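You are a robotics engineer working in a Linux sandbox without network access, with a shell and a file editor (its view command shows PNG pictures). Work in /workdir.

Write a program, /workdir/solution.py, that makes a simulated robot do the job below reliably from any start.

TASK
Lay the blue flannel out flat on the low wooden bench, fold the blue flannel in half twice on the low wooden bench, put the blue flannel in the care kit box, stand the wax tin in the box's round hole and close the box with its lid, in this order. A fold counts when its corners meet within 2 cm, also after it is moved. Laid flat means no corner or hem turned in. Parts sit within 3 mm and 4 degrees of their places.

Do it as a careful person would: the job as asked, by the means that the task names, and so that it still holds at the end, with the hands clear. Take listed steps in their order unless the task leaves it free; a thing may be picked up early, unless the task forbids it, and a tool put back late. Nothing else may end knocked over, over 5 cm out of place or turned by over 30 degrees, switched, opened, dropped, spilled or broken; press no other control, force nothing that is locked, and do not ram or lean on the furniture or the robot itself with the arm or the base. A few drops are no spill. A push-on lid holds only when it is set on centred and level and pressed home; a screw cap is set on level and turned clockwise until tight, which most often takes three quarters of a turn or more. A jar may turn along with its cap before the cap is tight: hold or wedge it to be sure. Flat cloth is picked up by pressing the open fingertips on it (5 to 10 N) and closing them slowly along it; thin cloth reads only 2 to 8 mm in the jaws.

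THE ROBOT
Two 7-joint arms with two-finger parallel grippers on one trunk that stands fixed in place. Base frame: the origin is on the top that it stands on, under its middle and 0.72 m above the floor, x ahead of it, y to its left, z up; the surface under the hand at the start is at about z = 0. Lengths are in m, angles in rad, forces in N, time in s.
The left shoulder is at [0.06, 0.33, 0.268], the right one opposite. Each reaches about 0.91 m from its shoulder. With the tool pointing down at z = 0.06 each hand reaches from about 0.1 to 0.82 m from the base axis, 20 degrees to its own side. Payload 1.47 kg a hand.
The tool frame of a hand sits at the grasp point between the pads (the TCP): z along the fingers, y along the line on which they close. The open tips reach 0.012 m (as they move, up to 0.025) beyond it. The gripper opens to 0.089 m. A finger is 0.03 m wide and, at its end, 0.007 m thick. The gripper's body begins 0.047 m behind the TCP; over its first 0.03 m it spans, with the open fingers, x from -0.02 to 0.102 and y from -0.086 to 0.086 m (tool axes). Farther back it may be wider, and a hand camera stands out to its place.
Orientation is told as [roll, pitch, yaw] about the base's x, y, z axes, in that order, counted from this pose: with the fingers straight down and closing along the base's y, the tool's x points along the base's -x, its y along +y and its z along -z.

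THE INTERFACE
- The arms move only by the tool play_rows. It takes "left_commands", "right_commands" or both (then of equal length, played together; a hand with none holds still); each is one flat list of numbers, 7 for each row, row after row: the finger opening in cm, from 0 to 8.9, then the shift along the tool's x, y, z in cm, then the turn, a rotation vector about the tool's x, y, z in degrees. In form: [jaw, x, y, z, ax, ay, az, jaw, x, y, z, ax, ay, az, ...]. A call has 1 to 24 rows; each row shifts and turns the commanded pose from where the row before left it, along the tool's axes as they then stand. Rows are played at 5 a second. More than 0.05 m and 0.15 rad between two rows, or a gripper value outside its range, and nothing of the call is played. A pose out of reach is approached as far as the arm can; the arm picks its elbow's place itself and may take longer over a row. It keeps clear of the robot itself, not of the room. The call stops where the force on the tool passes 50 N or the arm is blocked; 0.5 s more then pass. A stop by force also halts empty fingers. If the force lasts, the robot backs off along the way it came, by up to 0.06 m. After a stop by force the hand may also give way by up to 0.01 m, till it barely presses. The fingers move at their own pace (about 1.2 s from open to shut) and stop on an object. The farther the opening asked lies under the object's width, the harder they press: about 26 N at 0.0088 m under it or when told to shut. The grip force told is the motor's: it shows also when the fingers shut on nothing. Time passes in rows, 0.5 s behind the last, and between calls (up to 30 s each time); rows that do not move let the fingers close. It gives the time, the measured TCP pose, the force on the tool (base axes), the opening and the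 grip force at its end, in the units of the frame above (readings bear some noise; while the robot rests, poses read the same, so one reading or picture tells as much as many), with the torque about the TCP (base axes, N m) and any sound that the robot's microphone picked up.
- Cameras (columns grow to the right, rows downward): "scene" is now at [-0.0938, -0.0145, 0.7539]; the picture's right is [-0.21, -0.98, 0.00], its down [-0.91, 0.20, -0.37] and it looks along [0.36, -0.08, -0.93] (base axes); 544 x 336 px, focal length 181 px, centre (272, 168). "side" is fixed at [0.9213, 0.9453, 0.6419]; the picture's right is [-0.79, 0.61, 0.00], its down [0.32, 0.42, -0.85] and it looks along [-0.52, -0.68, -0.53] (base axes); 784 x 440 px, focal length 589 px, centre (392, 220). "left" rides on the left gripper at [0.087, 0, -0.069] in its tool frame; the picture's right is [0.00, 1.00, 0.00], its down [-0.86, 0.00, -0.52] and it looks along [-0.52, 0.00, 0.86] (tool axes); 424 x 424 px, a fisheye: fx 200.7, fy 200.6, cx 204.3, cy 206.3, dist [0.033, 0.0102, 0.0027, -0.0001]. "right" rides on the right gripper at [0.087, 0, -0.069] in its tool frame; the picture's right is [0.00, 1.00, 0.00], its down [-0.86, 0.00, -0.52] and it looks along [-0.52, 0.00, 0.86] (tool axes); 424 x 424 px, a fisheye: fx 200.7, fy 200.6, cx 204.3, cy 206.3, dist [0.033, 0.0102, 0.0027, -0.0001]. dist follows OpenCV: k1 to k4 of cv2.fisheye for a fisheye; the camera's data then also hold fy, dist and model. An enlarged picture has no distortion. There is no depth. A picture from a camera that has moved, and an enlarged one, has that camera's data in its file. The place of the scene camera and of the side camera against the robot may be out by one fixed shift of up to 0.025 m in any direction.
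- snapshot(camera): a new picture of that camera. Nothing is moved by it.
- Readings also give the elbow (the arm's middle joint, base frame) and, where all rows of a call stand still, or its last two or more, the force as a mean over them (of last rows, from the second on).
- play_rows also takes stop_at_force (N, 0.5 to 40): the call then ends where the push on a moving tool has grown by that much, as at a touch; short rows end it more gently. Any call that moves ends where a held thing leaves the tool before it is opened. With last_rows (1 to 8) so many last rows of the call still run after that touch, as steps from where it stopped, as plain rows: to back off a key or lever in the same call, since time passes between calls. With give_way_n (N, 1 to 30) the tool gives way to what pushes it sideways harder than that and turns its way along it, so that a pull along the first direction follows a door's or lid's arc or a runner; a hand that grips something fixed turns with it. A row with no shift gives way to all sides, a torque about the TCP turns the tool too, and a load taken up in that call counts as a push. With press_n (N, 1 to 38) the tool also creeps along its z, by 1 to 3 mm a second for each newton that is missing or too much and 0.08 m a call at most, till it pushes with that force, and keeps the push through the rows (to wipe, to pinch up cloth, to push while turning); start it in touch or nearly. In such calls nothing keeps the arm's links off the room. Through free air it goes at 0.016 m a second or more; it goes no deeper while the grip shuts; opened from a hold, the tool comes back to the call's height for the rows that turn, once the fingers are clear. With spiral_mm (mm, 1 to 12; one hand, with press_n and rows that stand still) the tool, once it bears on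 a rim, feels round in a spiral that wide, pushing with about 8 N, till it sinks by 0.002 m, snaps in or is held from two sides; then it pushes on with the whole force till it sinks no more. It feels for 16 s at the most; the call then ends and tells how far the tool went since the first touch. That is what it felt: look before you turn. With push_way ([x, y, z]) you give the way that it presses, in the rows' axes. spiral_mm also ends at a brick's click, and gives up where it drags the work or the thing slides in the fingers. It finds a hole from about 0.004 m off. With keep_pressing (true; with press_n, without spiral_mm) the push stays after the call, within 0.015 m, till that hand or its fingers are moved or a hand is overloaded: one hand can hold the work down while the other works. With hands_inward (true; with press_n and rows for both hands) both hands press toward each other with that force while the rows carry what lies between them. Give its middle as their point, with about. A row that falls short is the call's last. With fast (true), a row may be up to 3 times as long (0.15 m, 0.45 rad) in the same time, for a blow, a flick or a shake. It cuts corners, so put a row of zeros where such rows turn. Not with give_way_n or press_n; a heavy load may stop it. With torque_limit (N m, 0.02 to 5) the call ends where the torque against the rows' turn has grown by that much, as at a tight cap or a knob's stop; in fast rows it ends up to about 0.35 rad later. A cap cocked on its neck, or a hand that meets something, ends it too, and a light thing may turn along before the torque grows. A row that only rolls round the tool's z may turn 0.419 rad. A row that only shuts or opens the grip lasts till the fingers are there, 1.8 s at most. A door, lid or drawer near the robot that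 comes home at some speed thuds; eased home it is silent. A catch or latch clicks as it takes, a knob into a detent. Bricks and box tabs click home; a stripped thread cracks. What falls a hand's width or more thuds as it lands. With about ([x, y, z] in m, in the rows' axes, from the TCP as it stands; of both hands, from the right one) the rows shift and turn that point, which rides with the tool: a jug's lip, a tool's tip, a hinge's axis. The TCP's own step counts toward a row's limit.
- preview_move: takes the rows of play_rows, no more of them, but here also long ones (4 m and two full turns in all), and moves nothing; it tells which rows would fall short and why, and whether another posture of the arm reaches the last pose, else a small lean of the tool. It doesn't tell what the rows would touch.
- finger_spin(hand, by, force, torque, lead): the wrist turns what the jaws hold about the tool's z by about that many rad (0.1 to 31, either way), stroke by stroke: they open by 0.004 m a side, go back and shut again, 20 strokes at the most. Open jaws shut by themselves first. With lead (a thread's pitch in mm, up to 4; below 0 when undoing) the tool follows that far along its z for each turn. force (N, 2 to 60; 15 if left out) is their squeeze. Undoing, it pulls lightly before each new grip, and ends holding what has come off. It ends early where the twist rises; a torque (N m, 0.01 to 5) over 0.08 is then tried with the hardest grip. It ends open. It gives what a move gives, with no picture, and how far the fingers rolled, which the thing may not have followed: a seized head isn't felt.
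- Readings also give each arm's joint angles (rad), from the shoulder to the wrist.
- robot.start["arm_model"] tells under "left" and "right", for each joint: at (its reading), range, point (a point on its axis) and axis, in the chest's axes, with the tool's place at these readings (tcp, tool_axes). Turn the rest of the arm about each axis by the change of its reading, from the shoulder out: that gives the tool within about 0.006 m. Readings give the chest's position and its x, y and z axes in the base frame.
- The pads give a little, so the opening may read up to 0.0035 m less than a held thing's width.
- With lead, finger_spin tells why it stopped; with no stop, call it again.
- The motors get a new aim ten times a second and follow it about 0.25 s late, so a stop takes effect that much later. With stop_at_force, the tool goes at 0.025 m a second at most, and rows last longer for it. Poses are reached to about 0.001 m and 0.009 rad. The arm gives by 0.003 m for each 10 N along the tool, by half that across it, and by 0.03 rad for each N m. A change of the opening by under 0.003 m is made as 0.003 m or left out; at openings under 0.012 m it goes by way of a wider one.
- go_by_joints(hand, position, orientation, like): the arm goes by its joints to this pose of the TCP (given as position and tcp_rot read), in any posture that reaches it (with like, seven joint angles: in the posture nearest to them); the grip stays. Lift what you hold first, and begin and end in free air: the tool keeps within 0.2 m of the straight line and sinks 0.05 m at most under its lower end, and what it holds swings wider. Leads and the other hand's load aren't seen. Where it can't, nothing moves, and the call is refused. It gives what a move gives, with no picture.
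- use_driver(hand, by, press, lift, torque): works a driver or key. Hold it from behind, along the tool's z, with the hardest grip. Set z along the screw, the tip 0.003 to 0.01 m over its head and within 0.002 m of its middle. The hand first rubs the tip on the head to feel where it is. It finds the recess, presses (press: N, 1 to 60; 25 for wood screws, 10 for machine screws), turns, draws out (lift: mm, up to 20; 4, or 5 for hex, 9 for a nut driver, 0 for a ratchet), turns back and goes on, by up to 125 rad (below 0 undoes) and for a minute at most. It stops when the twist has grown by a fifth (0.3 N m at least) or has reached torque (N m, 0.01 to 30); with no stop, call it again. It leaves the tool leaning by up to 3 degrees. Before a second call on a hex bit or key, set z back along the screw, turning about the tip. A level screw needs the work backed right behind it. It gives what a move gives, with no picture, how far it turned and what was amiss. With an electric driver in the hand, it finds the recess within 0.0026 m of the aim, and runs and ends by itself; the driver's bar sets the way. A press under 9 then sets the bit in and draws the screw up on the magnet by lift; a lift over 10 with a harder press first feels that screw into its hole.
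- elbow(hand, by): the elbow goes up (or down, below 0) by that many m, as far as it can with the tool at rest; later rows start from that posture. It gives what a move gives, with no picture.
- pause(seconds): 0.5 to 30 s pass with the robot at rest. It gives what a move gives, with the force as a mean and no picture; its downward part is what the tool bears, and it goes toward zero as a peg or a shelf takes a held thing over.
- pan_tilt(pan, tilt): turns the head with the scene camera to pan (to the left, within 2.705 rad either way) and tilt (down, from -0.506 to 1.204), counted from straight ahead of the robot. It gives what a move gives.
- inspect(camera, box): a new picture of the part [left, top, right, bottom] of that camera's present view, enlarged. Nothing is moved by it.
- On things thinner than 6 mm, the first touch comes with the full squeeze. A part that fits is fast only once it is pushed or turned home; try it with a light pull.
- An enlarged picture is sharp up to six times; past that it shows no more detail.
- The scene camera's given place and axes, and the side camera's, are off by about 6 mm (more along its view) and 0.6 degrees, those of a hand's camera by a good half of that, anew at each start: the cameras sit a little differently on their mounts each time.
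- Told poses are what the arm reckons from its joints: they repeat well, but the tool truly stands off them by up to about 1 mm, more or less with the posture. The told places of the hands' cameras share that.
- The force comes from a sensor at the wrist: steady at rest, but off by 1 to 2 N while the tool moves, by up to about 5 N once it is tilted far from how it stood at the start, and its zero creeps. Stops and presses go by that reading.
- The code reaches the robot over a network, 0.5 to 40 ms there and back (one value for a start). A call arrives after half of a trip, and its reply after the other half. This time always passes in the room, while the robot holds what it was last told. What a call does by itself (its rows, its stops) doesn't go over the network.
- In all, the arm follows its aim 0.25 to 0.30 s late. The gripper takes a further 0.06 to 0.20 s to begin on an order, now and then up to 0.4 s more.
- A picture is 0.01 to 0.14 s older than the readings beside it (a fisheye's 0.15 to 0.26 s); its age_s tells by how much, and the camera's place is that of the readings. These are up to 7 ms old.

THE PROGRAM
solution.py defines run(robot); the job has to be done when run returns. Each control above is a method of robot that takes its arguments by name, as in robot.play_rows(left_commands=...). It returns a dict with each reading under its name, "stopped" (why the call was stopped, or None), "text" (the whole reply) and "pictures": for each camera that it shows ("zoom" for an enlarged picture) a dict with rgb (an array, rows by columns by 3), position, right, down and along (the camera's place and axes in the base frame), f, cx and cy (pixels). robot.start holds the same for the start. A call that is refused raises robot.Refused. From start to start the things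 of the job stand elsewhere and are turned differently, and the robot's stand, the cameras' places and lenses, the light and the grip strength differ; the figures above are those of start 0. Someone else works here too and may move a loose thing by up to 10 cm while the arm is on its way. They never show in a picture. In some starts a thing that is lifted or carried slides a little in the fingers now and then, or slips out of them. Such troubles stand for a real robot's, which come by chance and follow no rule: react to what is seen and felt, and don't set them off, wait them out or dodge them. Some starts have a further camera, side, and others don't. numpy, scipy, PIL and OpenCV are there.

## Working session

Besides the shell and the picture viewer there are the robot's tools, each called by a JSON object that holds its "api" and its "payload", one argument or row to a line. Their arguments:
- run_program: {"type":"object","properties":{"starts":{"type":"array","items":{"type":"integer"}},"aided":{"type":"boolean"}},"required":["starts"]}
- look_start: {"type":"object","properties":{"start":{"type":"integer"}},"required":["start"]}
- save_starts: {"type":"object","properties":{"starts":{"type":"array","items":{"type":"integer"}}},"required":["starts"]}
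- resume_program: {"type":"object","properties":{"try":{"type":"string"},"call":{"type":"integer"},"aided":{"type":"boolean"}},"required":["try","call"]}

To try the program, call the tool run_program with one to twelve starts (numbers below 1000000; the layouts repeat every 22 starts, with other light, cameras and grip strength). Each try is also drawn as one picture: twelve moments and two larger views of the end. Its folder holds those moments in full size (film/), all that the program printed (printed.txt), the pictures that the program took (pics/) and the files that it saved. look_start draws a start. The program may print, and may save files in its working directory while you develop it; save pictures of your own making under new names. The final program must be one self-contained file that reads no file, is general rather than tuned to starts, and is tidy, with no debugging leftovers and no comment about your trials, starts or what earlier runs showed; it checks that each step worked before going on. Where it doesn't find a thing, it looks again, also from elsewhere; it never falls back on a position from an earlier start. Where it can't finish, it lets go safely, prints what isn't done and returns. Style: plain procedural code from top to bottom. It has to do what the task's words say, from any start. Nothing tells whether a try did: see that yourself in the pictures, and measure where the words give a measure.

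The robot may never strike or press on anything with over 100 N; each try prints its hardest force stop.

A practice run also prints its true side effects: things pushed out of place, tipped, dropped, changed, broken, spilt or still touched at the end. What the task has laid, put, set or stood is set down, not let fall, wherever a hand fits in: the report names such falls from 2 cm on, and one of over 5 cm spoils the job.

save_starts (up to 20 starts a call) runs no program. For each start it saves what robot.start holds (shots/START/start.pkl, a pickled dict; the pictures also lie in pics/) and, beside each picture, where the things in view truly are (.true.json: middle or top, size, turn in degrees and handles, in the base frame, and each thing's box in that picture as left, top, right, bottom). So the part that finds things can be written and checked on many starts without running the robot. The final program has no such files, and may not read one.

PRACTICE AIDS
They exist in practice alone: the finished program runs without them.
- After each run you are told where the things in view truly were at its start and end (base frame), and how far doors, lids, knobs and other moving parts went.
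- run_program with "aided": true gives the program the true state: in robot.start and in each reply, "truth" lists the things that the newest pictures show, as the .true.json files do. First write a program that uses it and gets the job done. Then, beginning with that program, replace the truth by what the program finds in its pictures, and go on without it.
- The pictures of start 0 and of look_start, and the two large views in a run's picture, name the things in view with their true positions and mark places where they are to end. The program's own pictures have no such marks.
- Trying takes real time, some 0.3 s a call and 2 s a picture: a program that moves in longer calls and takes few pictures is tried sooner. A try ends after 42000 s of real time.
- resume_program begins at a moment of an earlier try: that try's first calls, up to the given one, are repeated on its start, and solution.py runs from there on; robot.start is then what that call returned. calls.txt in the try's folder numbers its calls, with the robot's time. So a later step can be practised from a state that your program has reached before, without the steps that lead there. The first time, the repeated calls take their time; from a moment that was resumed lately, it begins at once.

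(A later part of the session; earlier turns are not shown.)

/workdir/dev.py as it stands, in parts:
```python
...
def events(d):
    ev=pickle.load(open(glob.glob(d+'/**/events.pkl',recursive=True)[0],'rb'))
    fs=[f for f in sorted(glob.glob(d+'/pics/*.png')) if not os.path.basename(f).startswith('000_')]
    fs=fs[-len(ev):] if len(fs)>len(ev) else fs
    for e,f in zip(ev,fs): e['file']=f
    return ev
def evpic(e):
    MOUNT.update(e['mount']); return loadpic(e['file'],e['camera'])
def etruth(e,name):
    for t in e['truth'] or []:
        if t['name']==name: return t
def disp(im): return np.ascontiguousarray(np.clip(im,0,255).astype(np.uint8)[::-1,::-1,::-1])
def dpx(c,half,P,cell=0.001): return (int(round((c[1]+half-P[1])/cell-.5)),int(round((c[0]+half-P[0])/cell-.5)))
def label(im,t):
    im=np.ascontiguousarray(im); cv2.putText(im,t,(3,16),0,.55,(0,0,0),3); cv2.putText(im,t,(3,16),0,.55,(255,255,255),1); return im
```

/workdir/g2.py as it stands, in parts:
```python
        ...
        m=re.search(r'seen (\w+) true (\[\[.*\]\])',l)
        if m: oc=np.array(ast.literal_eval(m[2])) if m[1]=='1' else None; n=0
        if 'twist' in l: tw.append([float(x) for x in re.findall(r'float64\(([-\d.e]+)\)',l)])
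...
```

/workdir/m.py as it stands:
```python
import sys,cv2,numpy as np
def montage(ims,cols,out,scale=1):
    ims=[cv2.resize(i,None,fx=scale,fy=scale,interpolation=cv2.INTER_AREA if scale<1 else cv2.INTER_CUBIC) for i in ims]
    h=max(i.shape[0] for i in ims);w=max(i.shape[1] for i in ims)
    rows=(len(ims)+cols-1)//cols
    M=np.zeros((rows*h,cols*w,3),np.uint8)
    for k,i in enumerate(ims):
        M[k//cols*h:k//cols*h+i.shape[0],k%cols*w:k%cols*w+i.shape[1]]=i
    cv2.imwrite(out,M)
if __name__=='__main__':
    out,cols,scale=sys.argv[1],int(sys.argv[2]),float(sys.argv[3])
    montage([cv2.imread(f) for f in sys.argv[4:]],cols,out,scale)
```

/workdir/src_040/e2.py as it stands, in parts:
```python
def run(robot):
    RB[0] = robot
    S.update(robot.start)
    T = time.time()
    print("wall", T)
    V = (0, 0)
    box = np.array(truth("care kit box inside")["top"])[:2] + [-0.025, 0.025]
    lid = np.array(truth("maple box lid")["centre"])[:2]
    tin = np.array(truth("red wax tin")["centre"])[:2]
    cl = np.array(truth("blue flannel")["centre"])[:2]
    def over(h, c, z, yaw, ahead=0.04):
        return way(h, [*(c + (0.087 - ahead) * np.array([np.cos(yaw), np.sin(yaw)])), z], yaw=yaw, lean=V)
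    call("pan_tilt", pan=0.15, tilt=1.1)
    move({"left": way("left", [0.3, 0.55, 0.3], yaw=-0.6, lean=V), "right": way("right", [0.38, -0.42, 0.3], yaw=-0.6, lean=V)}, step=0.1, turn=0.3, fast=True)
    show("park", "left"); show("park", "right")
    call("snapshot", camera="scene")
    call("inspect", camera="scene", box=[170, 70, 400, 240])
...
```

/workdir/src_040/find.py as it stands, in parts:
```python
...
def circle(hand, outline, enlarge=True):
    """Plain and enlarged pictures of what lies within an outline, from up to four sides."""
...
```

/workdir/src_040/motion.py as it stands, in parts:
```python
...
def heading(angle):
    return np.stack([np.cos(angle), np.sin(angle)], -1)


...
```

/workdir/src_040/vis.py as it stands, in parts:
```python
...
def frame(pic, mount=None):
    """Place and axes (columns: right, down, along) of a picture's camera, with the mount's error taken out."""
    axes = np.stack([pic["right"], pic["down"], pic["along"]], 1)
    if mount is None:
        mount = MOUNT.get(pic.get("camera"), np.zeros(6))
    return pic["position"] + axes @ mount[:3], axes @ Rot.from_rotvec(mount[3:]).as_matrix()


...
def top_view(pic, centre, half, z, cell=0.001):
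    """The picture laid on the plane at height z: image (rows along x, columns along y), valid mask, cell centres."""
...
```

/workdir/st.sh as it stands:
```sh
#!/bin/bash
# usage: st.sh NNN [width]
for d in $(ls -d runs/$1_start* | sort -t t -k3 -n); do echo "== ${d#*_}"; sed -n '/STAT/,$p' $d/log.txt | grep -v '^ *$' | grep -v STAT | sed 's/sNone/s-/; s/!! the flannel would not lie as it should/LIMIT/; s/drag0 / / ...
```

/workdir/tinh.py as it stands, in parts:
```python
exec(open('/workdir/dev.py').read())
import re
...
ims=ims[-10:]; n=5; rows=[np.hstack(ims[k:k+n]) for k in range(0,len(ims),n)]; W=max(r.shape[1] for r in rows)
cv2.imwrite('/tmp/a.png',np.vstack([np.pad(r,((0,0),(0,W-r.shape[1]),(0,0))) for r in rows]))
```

```bash
cd /workdir && cat > tinv.py <<'E'
"""tinv.py NNN_S:t ... : top views of the tin with the true circle"""
exec(open('/workdir/dev.py').read())
ims=[]
for spec in sys.argv[1:]:
    d,t=spec.split(':'); d='runs/'+d.replace('_','_start')
    e=min((e for e in events(d) if e['tag']=='tin'),key=lambda e:abs(e['clock']-float(t)))
    pic=evpic(e); c=np.array(etruth(e,'red wax tin')['centre'])
    im=disp(top_view(pic,c,0.06,0.032,0.0005)[0])
    for k in range(24):
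        cv2.circle(im,dpx(c,0.06,c[:2]+0.026*heading(k*np.pi/12),0.0005),1,(0,255,0),-1)
    raw=cv2.resize(cv2.imread(e['file']),(240,240),interpolation=cv2.INTER_AREA)
    ims.append(np.vstack([label(im,spec),raw])); print(spec,(frame(pic)[0]-c).round(3))
cv2.imwrite('/tmp/a.png',np.hstack(ims))
E
python3 tinv.py 040_18:280 040_19:264 040_2:318 040_3:320 040_21:274 040_19:336 040_19:520
```

```text
040_18:280 [ 0.133 -0.025  0.208]
040_19:264 [ 0.108 -0.015  0.208]
040_2:318 [ 0.125 -0.009  0.203]
040_3:320 [ 0.106 -0.004  0.204]
040_21:274 [ 0.125 -0.026  0.207]
040_19:336 [ 0.041 -0.076  0.208]
040_19:520 [-0.008 -0.008  0.208]
```

View /tmp/a.png

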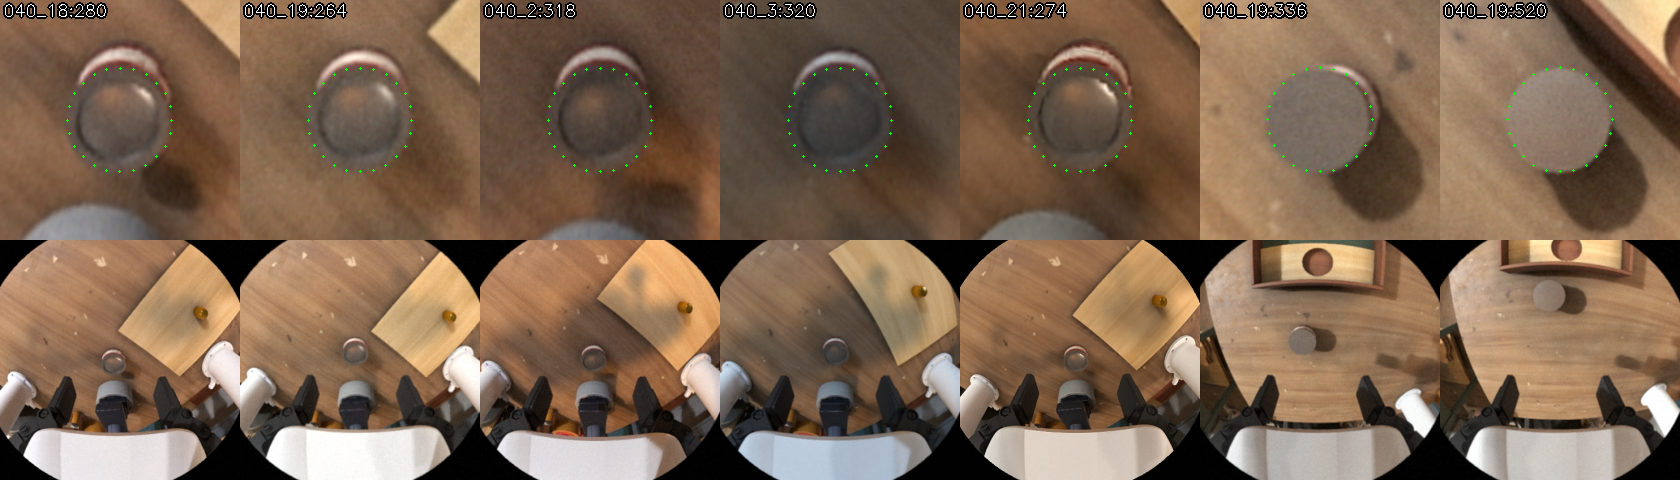

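```bash
cd /workdir && for r in 033 037 038 039 040; do ./st.sh $r 400 | awk -v r=$r '/^==/{s=$2} prev ~ /tip0\.(35|28|21|14|07|00)/ && prev !~ /hem [lr] way/ {match(prev,/way.*/); print r, s, substr(prev,RSTART,75), "=>", substr($0,1,36)} {prev=$0}'; done
```

```text
033 start0 way-64 turn-15 tip0.35 l2.9/r2.9 sym-129,-121,130,132 l2.6/r2.9  =>  205s s1 a0.52 [ 8 46] o0.51 z23: he
033 start1 way-53 turn-7 tip0.35 l2.9/r2.9 sym-132,-129,129,130 l2.9/r2.9  =>  224s s1 a0.52 [ 9 12] o0.52 z10: he
033 start2 way-54 turn-7 tip0.35 l2.8/r2.4 sym-131,-129,129,131 l2.8/r2.4  =>  189s s1 a0.52 [ 5 11] o0.51 z14: he
033 start3 way-47 turn0 tip0.35 l2.9/r2.9 sym-128,-127,133,131 l2.9/r2.9  =>  247s s1 a0.52 [10 12] o0.49 z15: he
033 start4 way-52 turn-7 tip0.35 l2.9/r2.9 sym-129,-131,130,132 l2.9/r2.9  =>  172s s1 a0.52 [6 8] o0.52 z11: hem 
033 start5 way-54 turn-7 tip0.35 l3.2/r2.9 sym-131,-132,129,130 l2.9/r2.9  =>  171s s1 a0.51 [ 6 13] o0.51 z8: hem
033 start6 way-53 turn-7 tip0.35 l2.7/r2.7 sym-129,-127,132,129 l2.7/r2.7  =>  218s s1 a0.51 [8 9] o0.51 z12: hem 
033 start7 way-55 turn-15 tip0.35 l2.6/r2.6 sym-131,-132,129,129 l2.6/r2.6  =>  184s s1 a0.53 [7 9] o0.52 z11: hem 
033 start9 way-48 turn-15 tip0.35 l2.9/r2.9 sym-129,-131,131,131 l2.9/r2.9  =>  173s s1 a0.51 [ 7 10] o0.51 z10: he
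033 start11 way-63 turn-15 tip0.35 !! stopped in row 4 (left hand): the force on the to =>  167s s0 a0.98 [288 292 294 295] o0.
033 start11 way-63 turn-15 tip0.35 !! stopped in row 4 (left hand): the force on the to =>  210s s0 a0.98 [288 292 294 295] o0.
033 start11 way-70 turn-22 tip0.35 !! stopped in row 4 (left hand): the force on the to =>  249s s0 a0.99 [288 292 294 295] o0.
033 start11 way-70 turn-22 tip0.35 !! stopped in row 4 (left hand): the force on the to =>  283s s0 a0.99 [288 292 294 295] o0.
037 start0 way-63 turn-15 tip0.35 l2.9/r2.9 sym-131,-124,132,127 l2.9/r2.9  =>  178s s1 a0.52 [6 8] o0.51 z12: hem 
037 start1 way-52 turn-7 tip0.35 l3.2/r2.9 sym-132,-134,128,131 l2.9/r2.9  =>  191s s1 a0.52 [3 4] o0.52 z7: hem l
037 start3 way-48 turn0 tip0.35 l10.8/r2.9 sym-133,-132,120,123 !! the fingers got a p =>  215s s- a0.97 D14/6 [265 282 285 29
037 start3 way-46 turn7 tip0.35 l2.9/r2.9 sym-132,-121,114,123 l2.9/r2.9  =>  324s s1 a0.51 [25 34] o0.49 z19: he
037 start4 way-55 turn-7 tip0.35 l2.9/r2.9 sym-131,-130,126,127 l2.9/r2.9  =>  168s s1 a0.52 [3 4] o0.51 z10: hem 
037 start5 way-52 turn0 tip0.35 l2.9/r2.9 sym-132,-133,127,127 l2.9/r2.9  =>  221s s1 a0.51 [4 7] o0.51 z9: hem l
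037 start7 way-53 turn-15 tip0.35 l4.0/r2.7 sym-131,-129,126,131 l2.5/r2.7 LIMIT => == start7
037 start7 way-55 turn-15 tip0.35 l2.3/r2.6 sym-132,-129,130,129 l2.3/r2.6  =>  220s s1 a0.53 [3 7] o0.52 z10: hem 
037 start8 way-53 turn-7 tip0.35 l3.2/r2.7 sym-131,-128,128,125 l2.7/r2.7  =>  204s s1 a0.51 [ 7 24] o0.51 z15: he
037 start10 way-60 turn-15 tip0.35 l2.7/r2.7 sym-132,-132,129,127 l2.7/r2.7  =>  309s s1 a0.51 [4 6] o0.51 z14: hem 
037 start11 way-63 turn-15 tip0.35 l2.7/r2.7 sym-130,-128,130,128 l2.7/r2.7  =>  210s s1 a0.51 [ 5 11] o0.51 z15: he
038 start4 way-55 turn-7 tip0.35 l2.3/r2.9 sym-130,-131,131,131 l2.3/r2.9  =>  220s s1 a0.52 [3 5] o0.51 z8: hem l
038 start12 way-157 turn67 tip0.35 l2.9/r2.9 sym-130,-131,128,129 l2.9/r2.9 LIMIT => == start12
038 start12 way-60 turn-7 tip0.35 l2.9/r2.9 sym-131,-132,129,130 l2.9/r2.9  =>  211s s1 a0.53 [2 3] o0.51 z11: hem 
038 start13 way-56 turn-15 tip0.35 l2.9/r2.9 sym-130,-129,130,129 l2.9/r2.9  =>  197s s1 a0.52 [2 7] o0.51 z11: hem 
038 start14 way-48 turn0 tip0.35 l2.3/r2.7 sym-127,-128,128,131 l2.3/r2.7  =>  221s s1 a0.52 [2 5] o0.51 z11: hem 
038 start17 way-47 turn0 tip0.35 l4.3/r2.6 sym-132,-129,125,129 l2.6/r2.6  =>  192s s- a0.52 [ 5 16] o0.50 z18: (l
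038 start18 way-58 turn-15 tip0.35 l2.8/r2.8 sym-131,-132,129,129 l2.8/r2.8  =>  192s s1 a0.52 [5 6] o0.51 z10: hem 
038 start19 way-54 turn-7 tip0.35 l2.7/r2.7 sym-131,-131,131,127 l2.7/r2.7  =>  222s s1 a0.52 [ 5 14] o0.51 z13: he
038 start20 way-157 turn-23 tip0.35 l2.8/r2.8 sym131,-133,-130,127 l2.8/r2.8  =>  418s s1 a0.52 [3 9] o0.52 z10: hem 
038 start21 way-58 turn-7 tip0.35 l2.9/r3.2 sym-119,-129,127,136 l2.9/r2.9  =>  214s s- a0.54 [16 35] o0.54 z15: (l
038 start21 way-56 turn-15 tip0.35 l2.9/r2.9 sym-132,-131,130,131 l2.9/r2.9  =>  428s s1 a0.52 [4 4] o0.51 z12: hem 
039 start2 way-56 turn-15 tip0.35 l2.8/r2.8 sym-131,-133,127,132 l2.8/r2.8  =>  312s s1 a0.52 [2 3] o0.51 z11: hem 
039 start3 way-153 turn67 tip0.35 l2.9/r2.9 sym-131,-131,126,131 l2.9/r2.9  =>  262s s1 a0.53 [2 5] o0.52 z8: hem l
039 start6 way-54 turn-15 tip0.35 l2.7/r2.7 sym-129,-131,126,132 l2.7/r2.7  =>  243s s1 a0.52 [2 4] o0.51 z11: hem 
039 start9 way-54 turn-15 tip0.35 l2.9/r2.9 sym-129,-133,126,129 l2.9/r2.9  =>  224s s1 a0.52 [2 4] o0.51 z11: hem 
039 start10 way-62 turn-15 tip0.35 l4.0/r2.7 sym-128,-131,126,134 l2.7/r2.7  =>  340s s1 a0.52 [ 2 12] o0.51 z19: he
039 start13 way-53 turn-7 tip0.35 l2.9/r2.9 sym-131,-130,127,130 l2.9/r2.9  =>  214s s1 a0.53 [1 5] o0.51 z10: hem 
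039 start16 way-55 turn-15 tip0.35 l3.3/r2.7 sym-132,-133,127,124 l3.3/r2.7  =>  251s s1 a0.52 [ 3 17] o0.51 z14: he
039 start17 way-155 turn67 tip0.35 l2.6/r2.6 sym-129,-130,125,131 l2.6/r2.6  =>  237s s1 a0.52 [3 5] o0.52 z10: hem 
039 start18 way-58 turn-15 tip0.35 l2.8/r2.8 sym-131,-132,125,130 l2.8/r2.8  =>  224s s1 a0.52 [2 3] o0.51 z10: hem 
039 start19 way-52 turn-7 tip0.35 l2.7/r2.7 sym-130,-130,125,130 l2.7/r2.7  =>  181s s1 a0.52 [2 7] o0.51 z13: hem 
039 start21 way-53 turn-7 tip0.35 l2.9/r2.9 sym-128,-131,125,133 l2.9/r2.9  =>  183s s1 a0.51 [2 4] o0.50 z13: hem 
040 start2 way-50 turn-7 tip0.35 l2.8/r2.8 sym-129,-130,125,132 l2.8/r2.8  =>  241s s1 a0.52 [3 5] o0.51 z11: hem 
040 start3 way130 turn-7 tip0.35 l3.2/r2.9 sym-131,-130,128,130 l2.9/r2.9  =>  252s s1 a0.53 [2 3] o0.51 z10: hem 
040 start6 way-49 turn-15 tip0.35 l4.5/r3.2 sym-117,-128,129,141 l2.5/r2.7  =>  352s s- a0.54 [15 34] o0.54 z15: (l
040 start9 way137 turn-7 tip0.35 l2.3/r2.3 sym-130,-132,128,130 l2.3/r2.3  =>  225s s1 a0.52 [4 5] o0.51 z11: hem 
040 start10 way-63 turn-22 tip0.35 l2.7/r2.7 sym-132,-133,126,129 l2.7/r2.7  =>  246s s1 a0.52 [2 5] o0.52 z10: hem 
040 start13 way127 turn-7 tip0.35 l3.2/r2.9 sym-131,-132,109,128 l3.2/r2.9  =>  201s s- a0.53 [ 8 17] o0.52 z16: (l
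040 start15 way-68 turn-22 tip0.35 l2.3/r2.8 sym-132,-131,130,126 l2.3/r2.8  =>  330s s1 a0.52 [ 5 18] o0.52 z17: he
040 start17 way-154 turn68 tip0.35 l2.6/r2.6 sym-128,-131,127,132 l2.6/r2.6  =>  266s s1 a0.53 [4 6] o0.52 z11: hem 
040 start18 way126 turn-8 tip0.35 l2.8/r2.8 sym-131,-132,126,131 l2.8/r2.8  =>  212s s1 a0.52 [1 5] o0.51 z11: hem 
040 start19 way-59 turn-15 tip0.35 l2.7/r2.7 sym-131,-129,126,130 l2.7/r2.7  =>  188s s1 a0.53 [2 4] o0.51 z11: hem 
040 start21 way128 turn-8 tip0.35 l2.9/r2.9 sym-128,-131,124,132 l2.9/r2.9  =>  183s s1 a0.51 [2 7] o0.51 z12: hem 
```

```bash
cd /workdir && sed "s/m\[1\]=='1'/m[1]=='0'/" g2.py > g1.py && python3 g1.py 038 039 040 | cut -c1-200
```

```text
038  4 #0 w  2.3/ 2.9 lat [-283   13    9 -287] s0 [-147 -145  149  148] s1 [-130 -130  132  131] z 1.4 lean -0.003 -0.004 tw -0.21 0.03 [0.3, -0.2, 6.7]
038  5 #0 w  2.9/ 2.9 lat [-281   15    8 -287] s0 [-146 -145  145  143] s1 [-131 -130  129  128] z 1.4 lean 0.002 -0.007 tw 0.11 0.01 [-0.4, -0.9, 7.6]
038 12 #0 w  2.9/ 2.9 lat [-284   12   10 -287] s0 [-150 -148  148  145] s1 [-131 -131  130  129] z 0.9 lean -0.001 -0.004 tw 0.13 -0.04 [-0.7, -0.5, 7.6]
038 13 #0 w  2.9/ 2.9 lat [-285   10    8 -287] s0 [-146 -145  146  146] s1 [-130 -128  130  128] z 1.4 lean 0.007 -0.005 tw -0.11 -0.11 [-1.3, -0.6, 8.0]
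038 14 #0 w  2.3/ 2.7 lat [-270   23   17 -277] s0 [-143 -140  145  145] s1 [-128 -127  130  130] z 1.3 lean 0.002 -0.002 tw -0.06 -0.08 [1.1, -1.0, 6.9]
038 17 #0 w  4.3/ 2.6 lat [-274   21   18 -277] s0 [-149 -144  147  143] s1 [-132 -128  126  129] z 1.5 lean -0.002 -0.004 tw 0.06 0.19 [-1.1, -0.3, 8.0]
038 18 #0 w  2.8/ 2.8 lat [-285   12   10 -283] s0 [-149 -146  148  146] s1 [-132 -131  130  128] z 1.2 lean 0.000 -0.011 tw 0.14 0.07 [-0.3, -1.2, 6.9]
038 19 #0 w  2.7/ 2.7 lat [-286   11    9 -280] s0 [-147 -146  148  145] s1 [-131 -130  132  127] z 1.3 lean 0.002 -0.000 tw -0.13 -0.02 [0.3, 0.1, 7.5]
038 20 #0 w  2.8/ 2.8 lat [-279 -282   11   15] s0 [ 151 -148 -147  145] s1 [ 133 -131 -130  128] z 1.4 lean 0.002 -0.010 tw 0.09 0.09 [-0.5, 0.9, 7.7]
038 21 #0 w  2.9/ 3.2 lat [-288    9   12 -284] s0 [-141 -142  144  148] s1 [-118 -129  127  137] z 0.9 lean 0.002 -0.004 tw -0.13 0.02 [-1.4, -0.4, 8.3]
038 21 #0 w  2.9/ 2.9 lat [-284   12   10 -288] s0 [-149 -146  148  148] s1 [-133 -130  131  131] z 1.1 lean -0.000 -0.005 tw 0.16 0.08 [0.7, -1.0, 6.2]
039  2 #0 w  2.8/ 2.8 lat [-283   11   13 -284] s0 [-149 -147  144  148] s1 [-132 -132  128  131] z 1.5 lean 0.000 -0.009 tw -0.13 -0.03 [0.4, -0.8, 6.0]
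039  3 #0 w  2.9/ 2.9 lat [-285    8   10 -286] s0 [-149 -147  143  148] s1 [-131 -130  127  130] z 1.4 lean -0.000 -0.002 tw 0.07 0.03 [1.2, 0.4, 5.3]
039  6 #0 w  2.7/ 2.7 lat [-281   11   12 -284] s0 [-148 -145  145  147] s1 [-131 -129  128  131] z 1.1 lean -0.000 -0.003 tw -0.08 -0.09 [-0.1, -0.2, 8.6]
039  9 #0 w  2.9/ 2.9 lat [-282   11   10 -284] s0 [-149 -147  144  145] s1 [-130 -131  127  128] z 1.9 lean -0.003 -0.000 tw -0.06 -0.10 [-0.3, -0.9, 8.3]
039 10 #0 w  4.0/ 2.7 lat [-273   20   18 -278] s0 [-143 -144  149  149] s1 [-129 -130  127  133] z 1.5 lean 0.000 -0.009 tw -0.14 -0.00 [-0.2, -0.5, 6.4]
039 13 #0 w  2.9/ 2.9 lat [-287    7    8 -287] s0 [-149 -146  144  146] s1 [-131 -129  128  130] z 1.3 lean 0.000 -0.005 tw -0.11 -0.05 [-0.6, -0.8, 7.0]
039 16 #0 w  3.3/ 2.7 lat [-284   12   10 -277] s0 [-149 -148  144  141] s1 [-132 -132  128  123] z 1.6 lean -0.000 -0.002 tw -0.08 -0.05 [-0.7, -0.9, 6.8]
039 17 #0 w  2.6/ 2.6 lat [-284   10   11 -286] s0 [-146 -145  144  148] s1 [-129 -129  127  130] z 1.4 lean -0.005 -0.005 tw 0.11 0.04 [1.2, -0.1, 6.2]
039 18 #0 w  2.8/ 2.8 lat [-281   10   10 -284] s0 [-147 -147  143  147] s1 [-131 -131  126  130] z 1.1 lean -0.002 -0.012 tw -0.26 -0.02 [0.7, -1.5, 7.1]
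039 19 #0 w  2.7/ 2.7 lat [-285    9   12 -283] s0 [-149 -147  143  145] s1 [-131 -129  126  130] z 1.5 lean -0.003 -0.003 tw -0.13 0.02 [0.7, 0.2, 6.1]
039 21 #0 w  2.9/ 2.9 lat [-280   11   13 -282] s0 [-146 -147  141  148] s1 [-129 -130  126  132] z 1.0 lean 0.000 -0.004 tw -0.11 -0.18 [0.3, -0.2, 8.5]
040  2 #0 w  2.8/ 2.8 lat [-282   12   13 -284] s0 [-148 -147  142  147] s1 [-130 -129  126  131] z 1.4 lean 0.000 -0.004 tw -0.16 0.06 [0.7, -0.7, 6.7]
040  3 #0 w  3.2/ 2.9 lat [-285    9    9 -286] s0 [-148 -145  146  148] s1 [-131 -128  129  131] z 1.3 lean -0.000 -0.005 tw -0.13 -0.10 [0.2, -1.2, 7.1]
040  6 #0 w  4.5/ 3.2 lat [-283   10   11 -282] s0 [-139 -142  149  152] s1 [-116 -128  129  142] z 1.4 lean 0.005 -0.011 tw -0.17 -0.04 [-0.8, 0.2, 6.7]
040  9 #0 w  2.3/ 2.3 lat [-284   13    9 -287] s0 [-148 -147  147  146] s1 [-131 -131  129  129] z 2.0 lean 0.002 0.002 tw -0.02 0.00 [-1.9, -1.5, 8.9]
040 10 #0 w  2.7/ 2.7 lat [-282   12   14 -282] s0 [-148 -148  144  146] s1 [-132 -132  127  129] z 1.1 lean 0.005 0.000 tw -0.13 -0.02 [0.2, -1.7, 6.9]
040 13 #0 w  3.2/ 2.9 lat [-287    7    8 -287] s0 [-148 -147  143  146] s1 [-131 -131  111  128] z 4.0 lean 0.007 0.004 tw -0.02 -0.01 [-1.2, 0.0, 7.0]
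040 15 #0 w  2.3/ 2.8 lat [-275   21   19 -267] s0 [-149 -148  145  143] s1 [-132 -130  131  126] z 1.0 lean -0.005 -0.002 tw -0.21 0.01 [0.1, 0.2, 6.9]
040 17 #0 w  2.6/ 2.6 lat [-282   10   12 -283] s0 [-146 -147  142  148] s1 [-129 -130  127  131] z 1.4 lean 0.002 0.005 tw 0.03 0.01 [-0.8, 0.9, 7.3]
040 18 #0 w  2.8/ 2.8 lat [-282   10   11 -285] s0 [-148 -147  144  148] s1 [-131 -130  127  131] z 1.0 lean 0.005 -0.004 tw -0.11 -0.06 [0.0, 0.3, 7.4]
040 19 #0 w  2.7/ 2.7 lat [-284   10   11 -284] s0 [-150 -146  142  146] s1 [-131 -129  127  130] z 1.5 lean 0.005 -0.005 tw -0.13 -0.07 [1.2, 0.4, 6.1]
040 21 #0 w  2.9/ 2.9 lat [-280   11   10 -284] s0 [-146 -146  140  147] s1 [-129 -130  125  131] z 1.2 lean -0.003 -0.000 tw -0.06 -0.01 [0.6, -0.5, 6.3]
```

```bash
cd /workdir && python3 g2.py 038 039 040 | cut -c1-160; ./st.sh 038 200 | sed -n '/start21/,$p'; ./st.sh 039 200 | sed -n '/start6/,/start9/p'
```

```text
038  4 #0 w 12.5/ 7.5 lat [ 4 -3  2  5] s0 [ 146 -151 -150  148] s1 [ 118 -125 -121  121] z 2.6 lean 0.002 -0.002 tw -0.07 -0.01 [1.3, -0.3, 6.4]
038  4 #1 w  4.9/ 6.4 lat [ 5 -2  3  6] s0 [ 146 -151 -149  149] s1 [ 108 -120 -116  110] z 2.5 lean 0.009 -0.002 tw -0.10 0.01 [0.2, -0.2, 8.6]
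038 12 #0 w  4.0/ 3.6 lat [0 1 3 1] s0 [ 149 -145 -146  150] s1 [ 122 -118 -119  117] z 2.0 lean 0.007 -0.002 tw -0.09 -0.03 [0.9, 0.3, 8.3]
038 13 #0 w  4.4/ 2.3 lat [-4 -3  3 -3] s0 [ 151 -146 -146  149] s1 [ 133 -132 -131  132] z 2.4 lean 0.003 -0.009 tw -0.14 0.03 [-0.8, -1.1, 6.9]
038 13 #1 w  4.4/ 6.0 lat [-6 -3  3 -5] s0 [ 151 -146 -146  149] s1 [ 118 -116 -116  116] z 2.5 lean 0.002 -0.002 tw -0.07 0.02 [-0.9, -1.5, 6.8]
038 14 #0 w 12.5/ 3.4 lat [ 3 -8 -3  1] s0 [ 146 -152 -149  147] s1 [ 118 -123 -119  119] z 2.7 lean 0.000 0.000 tw -0.09 -0.03 [0.5, -0.2, 5.9]
038 14 #1 w  4.9/10.6 lat [ 3 -6 -2  1] s0 [ 147 -151 -148  148] s1 [ 109 -125 -117  107] z 2.4 lean 0.002 -0.002 tw -0.08 -0.03 [0.1, -1.2, 6.7]
038 18 #0 w  4.7/ 3.7 lat [-3 -1  4 -3] s0 [ 152 -147 -147  147] s1 [ 122 -118 -117  115] z 2.1 lean -0.004 0.002 tw -0.09 0.06 [-0.8, -0.5, 8.0]
038 19 #0 w  4.4/ 3.2 lat [-2 -3  2 -4] s0 [ 149 -150 -150  142] s1 [ 132 -133 -132  124] z 2.4 lean -0.002 -0.000 tw -0.05 0.06 [-0.5, 0.3, 6.7]
038 20 #0 w  3.9/ 4.5 lat [ 1  3  1 -5] s0 [-149 -146  145  150] s1 [-117 -114  114  119] z 2.5 lean -0.002 -0.011 tw -0.16 -0.02 [-0.2, -1.1, 6.9]
038 21 #0 w  3.2/ 3.2 lat [-2 -2  2  1] s0 [ 149 -147 -148  150] s1 [ 133 -131 -131  131] z 2.1 lean -0.002 -0.003 tw -0.06 -0.02 [-0.1, -0.3, 6.0]
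038 21 #1 w  4.8/ 4.3 lat [-2 -1  3  1] s0 [ 150 -146 -148  151] s1 [ 111 -117 -117  108] z 2.1 lean 0.002 0.002 tw -0.05 -0.03 [0.8, 0.1, 7.0]
039  2 #0 w  5.3/ 3.2 lat [ 2 -4 -2  2] s0 [ 146 -148 -151  148] s1 [ 131 -132 -134  132] z 2.6 lean -0.002 0.002 tw -0.00 -0.06 [0.4, 0.7, 7.1]
039  3 #0 w  2.9/ 4.0 lat [ 4 -8 -7  1] s0 [-146  146  147 -150] s1 [-131  130  135 -137] z 2.4 lean -0.002 -0.002 tw -0.11 -0.03 [-0.7, 1.0, 7.4]
039  3 #1 w  3.6/ 4.0 lat [ 4 -6 -6  1] s0 [-147  146  146 -151] s1 [-115  114  119 -120] z 2.4 lean -0.000 -0.005 tw -0.14 -0.02 [0.0, 0.1, 6.3]
039  6 #0 w  2.5/ 4.0 lat [-1 -3  1  1] s0 [ 148 -147 -149  149] s1 [ 141 -129 -130  131] z 2.2 lean 0.002 -0.014 tw -0.18 0.02 [-0.2, -0.5, 7.5]
039  6 #1 w  4.0/ 4.5 lat [ 3 -4  0  5] s0 [ 149 -146 -148  150] s1 [ 124 -108 -110  116] z 2.2 lean 0.011 0.005 tw 0.03 -0.03 [0.5, 0.4, 6.8]
039  9 #0 w  5.2/ 2.9 lat [ 3 -2  1  2] s0 [ 149 -146 -148  149] s1 [ 135 -130 -133  132] z 3.0 lean 0.007 -0.005 tw -0.10 -0.05 [-0.8, -1.7, 7.0]
039 10 #0 w  4.4/ 4.0 lat [ -1 -10   2   0] s0 [ 147 -150 -150  149] s1 [ 131 -131 -132  132] z 2.2 lean 0.002 -0.002 tw -0.04 -0.01 [-0.1, 0.0, 6.8]
039 13 #0 w  4.4/ 3.6 lat [ 2 -4  0  2] s0 [ 150 -145 -148  150] s1 [ 132 -131 -134  130] z 2.4 lean 0.003 -0.007 tw -0.09 -0.04 [-0.1, -1.0, 6.7]
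039 16 #0 w  4.5/ 3.6 lat [ 0 -1 -1 -6] s0 [ 148 -151 -149  139] s1 [ 132 -133 -131  122] z 2.5 lean 0.003 -0.007 tw -0.11 -0.06 [0.1, -0.2, 8.1]
039 17 #0 w  2.3/ 3.6 lat [ 1 -4 -3 -1] s0 [-146  148  146 -149] s1 [-129  131  132 -133] z 2.4 lean 0.003 0.002 tw -0.07 -0.01 [-0.2, 0.7, 6.3]
039 17 #1 w  4.3/ 4.0 lat [ 0 -4 -2 -2] s0 [-146  148  146 -150] s1 [-113  115  117 -127] z 2.6 lean 0.005 -0.005 tw -0.05 -0.05 [-0.4, 1.3, 6.8]
039 18 #0 w  2.8/ 6.5 lat [-1 -8 -5 -1] s0 [ 147 -149 -150  147] s1 [ 138 -142 -131  130] z 1.9 lean -0.000 0.005 tw -0.06 0.07 [-0.5, 0.5, 7.1]
039 18 #1 w  4.0/ 4.3 lat [ 0 -5 -2  0] s0 [ 147 -149 -150  147] s1 [ 117 -124 -116   96] z 2.6 lean 0.005 -0.009 tw -0.17 0.02 [-0.9, -0.9, 7.8]
039 19 #0 w  3.2/ 4.0 lat [ 1 -8 -2  2] s0 [ 146 -148 -149  147] s1 [ 131 -130 -131  131] z 2.0 lean 0.004 0.000 tw -0.05 -0.03 [-1.2, 0.7, 8.5]
039 19 #1 w  4.8/ 5.3 lat [ 2 -8 -2  3] s0 [ 146 -148 -150  147] s1 [ 117 -108 -110  116] z 2.7 lean 0.002 -0.005 tw -0.02 -0.08 [1.0, -0.7, 5.0]
039 21 #0 w  3.2/ 4.0 lat [-1 -5 -1 -2] s0 [ 148 -147 -149  148] s1 [ 132 -129 -129  130] z 2.1 lean 0.000 -0.007 tw -0.14 -0.03 [-1.2, 0.4, 8.8]
039 21 #1 w 12.0/ 4.3 lat [-1 -5 -2 -1] s0 [ 148 -148 -149  147] s1 [ 120 -122 -120  119] z 2.6 lean 0.005 -0.000 tw 0.01 -0.05 [-0.4, -0.3, 6.6]
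039 21 #2 w  3.6/ 4.0 lat [-1 -5 -2 -1] s0 [ 149 -147 -149  148] s1 [ 131 -131 -129  130] z 2.2 lean 0.000 0.010 tw 0.05 -0.03 [-0.6, 0.1, 8.4]
040  2 #0 w  3.5/ 3.5 lat [ 9  4  9 10] s0 [ 146 -149 -150  149] s1 [ 131 -131 -132  131] z 2.8 lean 0.005 -0.003 tw -0.11 0.00 [0.4, 0.9, 7.1]
040  3 #0 w  5.3/ 5.3 lat [-134 -123 -124 -132] s0 [ 146 -147 -146  147] s1 [ 131 -131 -131  131] z 4.7 lean 0.253 -0.009 tw 0.06 -0.13 [0.8, 0.4, 4.3]
040  9 #0 w  3.5/ 2.9 lat [-129 -130 -129 -126] s0 [ 148 -148 -147  149] s1 [ 131 -130 -130  131] z 5.0 lean 0.251 0.002 tw 0.10 0.04 [0.6, -0.6, 1.1]
040  9 #1 w  3.5/ 2.9 lat [-127 -131 -130 -123] s0 [ 151 -146 -145  151] s1 [ 130 -130 -130  131] z 4.9 lean 0.250 -0.008 tw 0.05 -0.10 [-3.2, 2.2, 21.0]
040  9 #2 w  4.1/ 3.2 lat [-121 -127 -126 -118] s0 [ 152 -145 -144  152] s1 [ 129 -130 -130  131] z 4.9 lean 0.255 0.002 tw 0.03 0.10 [-6.1, 4.1, 28.8]
040 10 #0 w  6.0/ 3.2 lat [1 2 1 1] s0 [ 148 -145 -149  147] s1 [ 132 -131 -134  129] z 2.0 lean 0.005 0.000 tw -0.11 0.04 [0.9, 0.5, 10.8]
040 15 #0 w  2.8/ 3.2 lat [3 0 5 0] s0 [ 147 -148 -148  139] s1 [ 131 -132 -131  120] z 2.1 lean 0.005 0.004 tw -0.07 -0.01 [1.4, 1.1, 10.8]
040 15 #1 w  4.8/ 3.9 lat [10  7 11  7] s0 [ 146 -149 -148  139] s1 [ 132 -132 -131  121] z 2.2 lean 0.005 -0.002 tw -0.14 0.04 [-0.1, 0.8, 11.7]
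040 17 #0 w  3.3/ 5.0 lat [8 1 3 6] s0 [-145  150  147 -149] s1 [-129  129  130 -133] z 2.6 lean -0.003 -0.004 tw -0.11 0.02 [-0.9, 2.1, 11.6]
040 18 #0 w  3.7/ 3.7 lat [-125 -126 -127 -122] s0 [ 148 -146 -146  150] s1 [ 127 -129 -130  131] z 4.0 lean 0.253 0.001 tw 0.04 -0.04 [1.1, -2.0, 10.3]
040 19 #0 w  4.0/ 4.0 lat [10  2  7 11] s0 [ 149 -147 -148  147] s1 [ 132 -130 -131  130] z 2.1 lean 0.002 -0.002 tw -0.03 -0.04 [0.4, 0.7, 10.8]
040 21 #0 w  4.0/ 2.9 lat [-124 -122 -124 -119] s0 [ 148 -146 -145  150] s1 [ 128 -130 -130  131] z 4.1 lean 0.255 0.006 tw 0.04 -0.04 [1.2, -2.1, 8.3]
040 21 #1 w  4.0/ 3.2 lat [-121 -123 -124 -116] s0 [ 150 -144 -143  153] s1 [ 128 -130 -131  130] z 4.0 lean 0.258 -0.004 tw -0.01 -0.11 [1.7, -2.8, 11.5]
== start21
 30s s- a0.28 [ 68 113] o0.28 z51: (l2* r3) l2.4 r6.5 span270 
 92s s- a0.96 D16/19 [273 281 285 292] o0.95 z16: hem276 lx:39/rx:39 
 113s s0 a1.00 D11/14 [289 290 292 294] o0.99 z12: hem290 l3:0/r0:31 
 134s s- a0.99 D13/12 [286 286 291 297] o0.98 z9: hem284 l3:0/r0:34 
 154s s0 a0.99 D11/12 [286 286 290 297] o0.99 z9: diag 13 in45 pull7.4 
 175s s0 a1.00 D1/2 [287 288 295 297] o0.99 z10: way-58 turn-7 tip0.35 l2.9/r3.2 sym-119,-129,127,136 l2.9/r2.9 
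 214s s- a0.54 [16 35] o0.54 z15: (l2* r3) l2.4 r10.8 span270 
 284s s- a0.99 D-0/2 [275 291 293 294] o0.98 z12: hem275 lx:40/rx:40 
 305s s- a1.02 D5/7 [293 295 297 298] o1.00 z8: hem294 lx:29/rx:29 
 326s s- a1.02 D2/1 [295 296 297 297] o1.00 z6: hem294 lx:29/rx:29 
 347s s- a1.01 D5/5 [293 295 296 297] o1.00 z6: hem297 lx:27/rx:27 
 368s s0 a1.01 D5/6 [294 296 297 298] o1.00 z5: diag 13 in45 pull5.3 
 389s s0 a1.02 D-2/-1 [294 297 297 298] o1.00 z6: way-56 turn-15 tip0.35 l2.9/r2.9 sym-132,-131,130,131 l2.9/r2.9 
 428s s1 a0.52 [4 4] o0.51 z12: hem l way11 turn-22 tip0.55 
   g45 l3.2/r3.2 sym133,-131,-131,132 
   g70 l4.8/r4.3 sym111,-117,-118,107 l4.3/r4.3 LIMIT
== start6
 30s s- a0.35 [ 89 111] o0.35 z52: (l2* rx)drag180 tease l2(60,30):60 
 57s s- a0.35 [ 90 111] o0.35 z54: (l2* rx)drag142 (32,44)z-0.5 l2.7 (lx* r3) (48,60)z0.4 r2.7 span286 
 142s s- a0.95 D25/19 [272 282 290 293] o0.94 z17: hem0 304 lx:43/rx:8 
 164s s0 a0.98 D21/22 [287 289 290 294] o0.97 z7: diag 13 in45 pull11.6 
 183s s0 a1.01 D2/3 [290 293 296 296] o1.00 z6: diag 13 in45 pull5.3 
 202s s0 a1.00 D-1/-1 [290 292 295 295] o0.99 z6: way-54 turn-15 tip0.35 l2.7/r2.7 sym-129,-131,126,132 l2.7/r2.7 
 243s s1 a0.52 [2 4] o0.51 z11: hem l way6 turn-30 tip0.55 
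   g45 l2.5/r4.0 sym141,-130,-131,131 
   g70 l4.0/r4.5 sym123,-109,-111,115 l4.0/r4.5 
 300s s- a0.28 [35] o0.27 z28: shake l3.5 
 337s s- a0.38 [16 17] o0.38 z42: (l0* r1) tease l0(60,16):60 tease r1(60,16):60 share0.40 
 372s s- a0.39 [18 20] o0.39 z34: (l0* r1) tease l0(60,16):60 tease r1(60,30):60 share0.40 LIMIT
== start9
```

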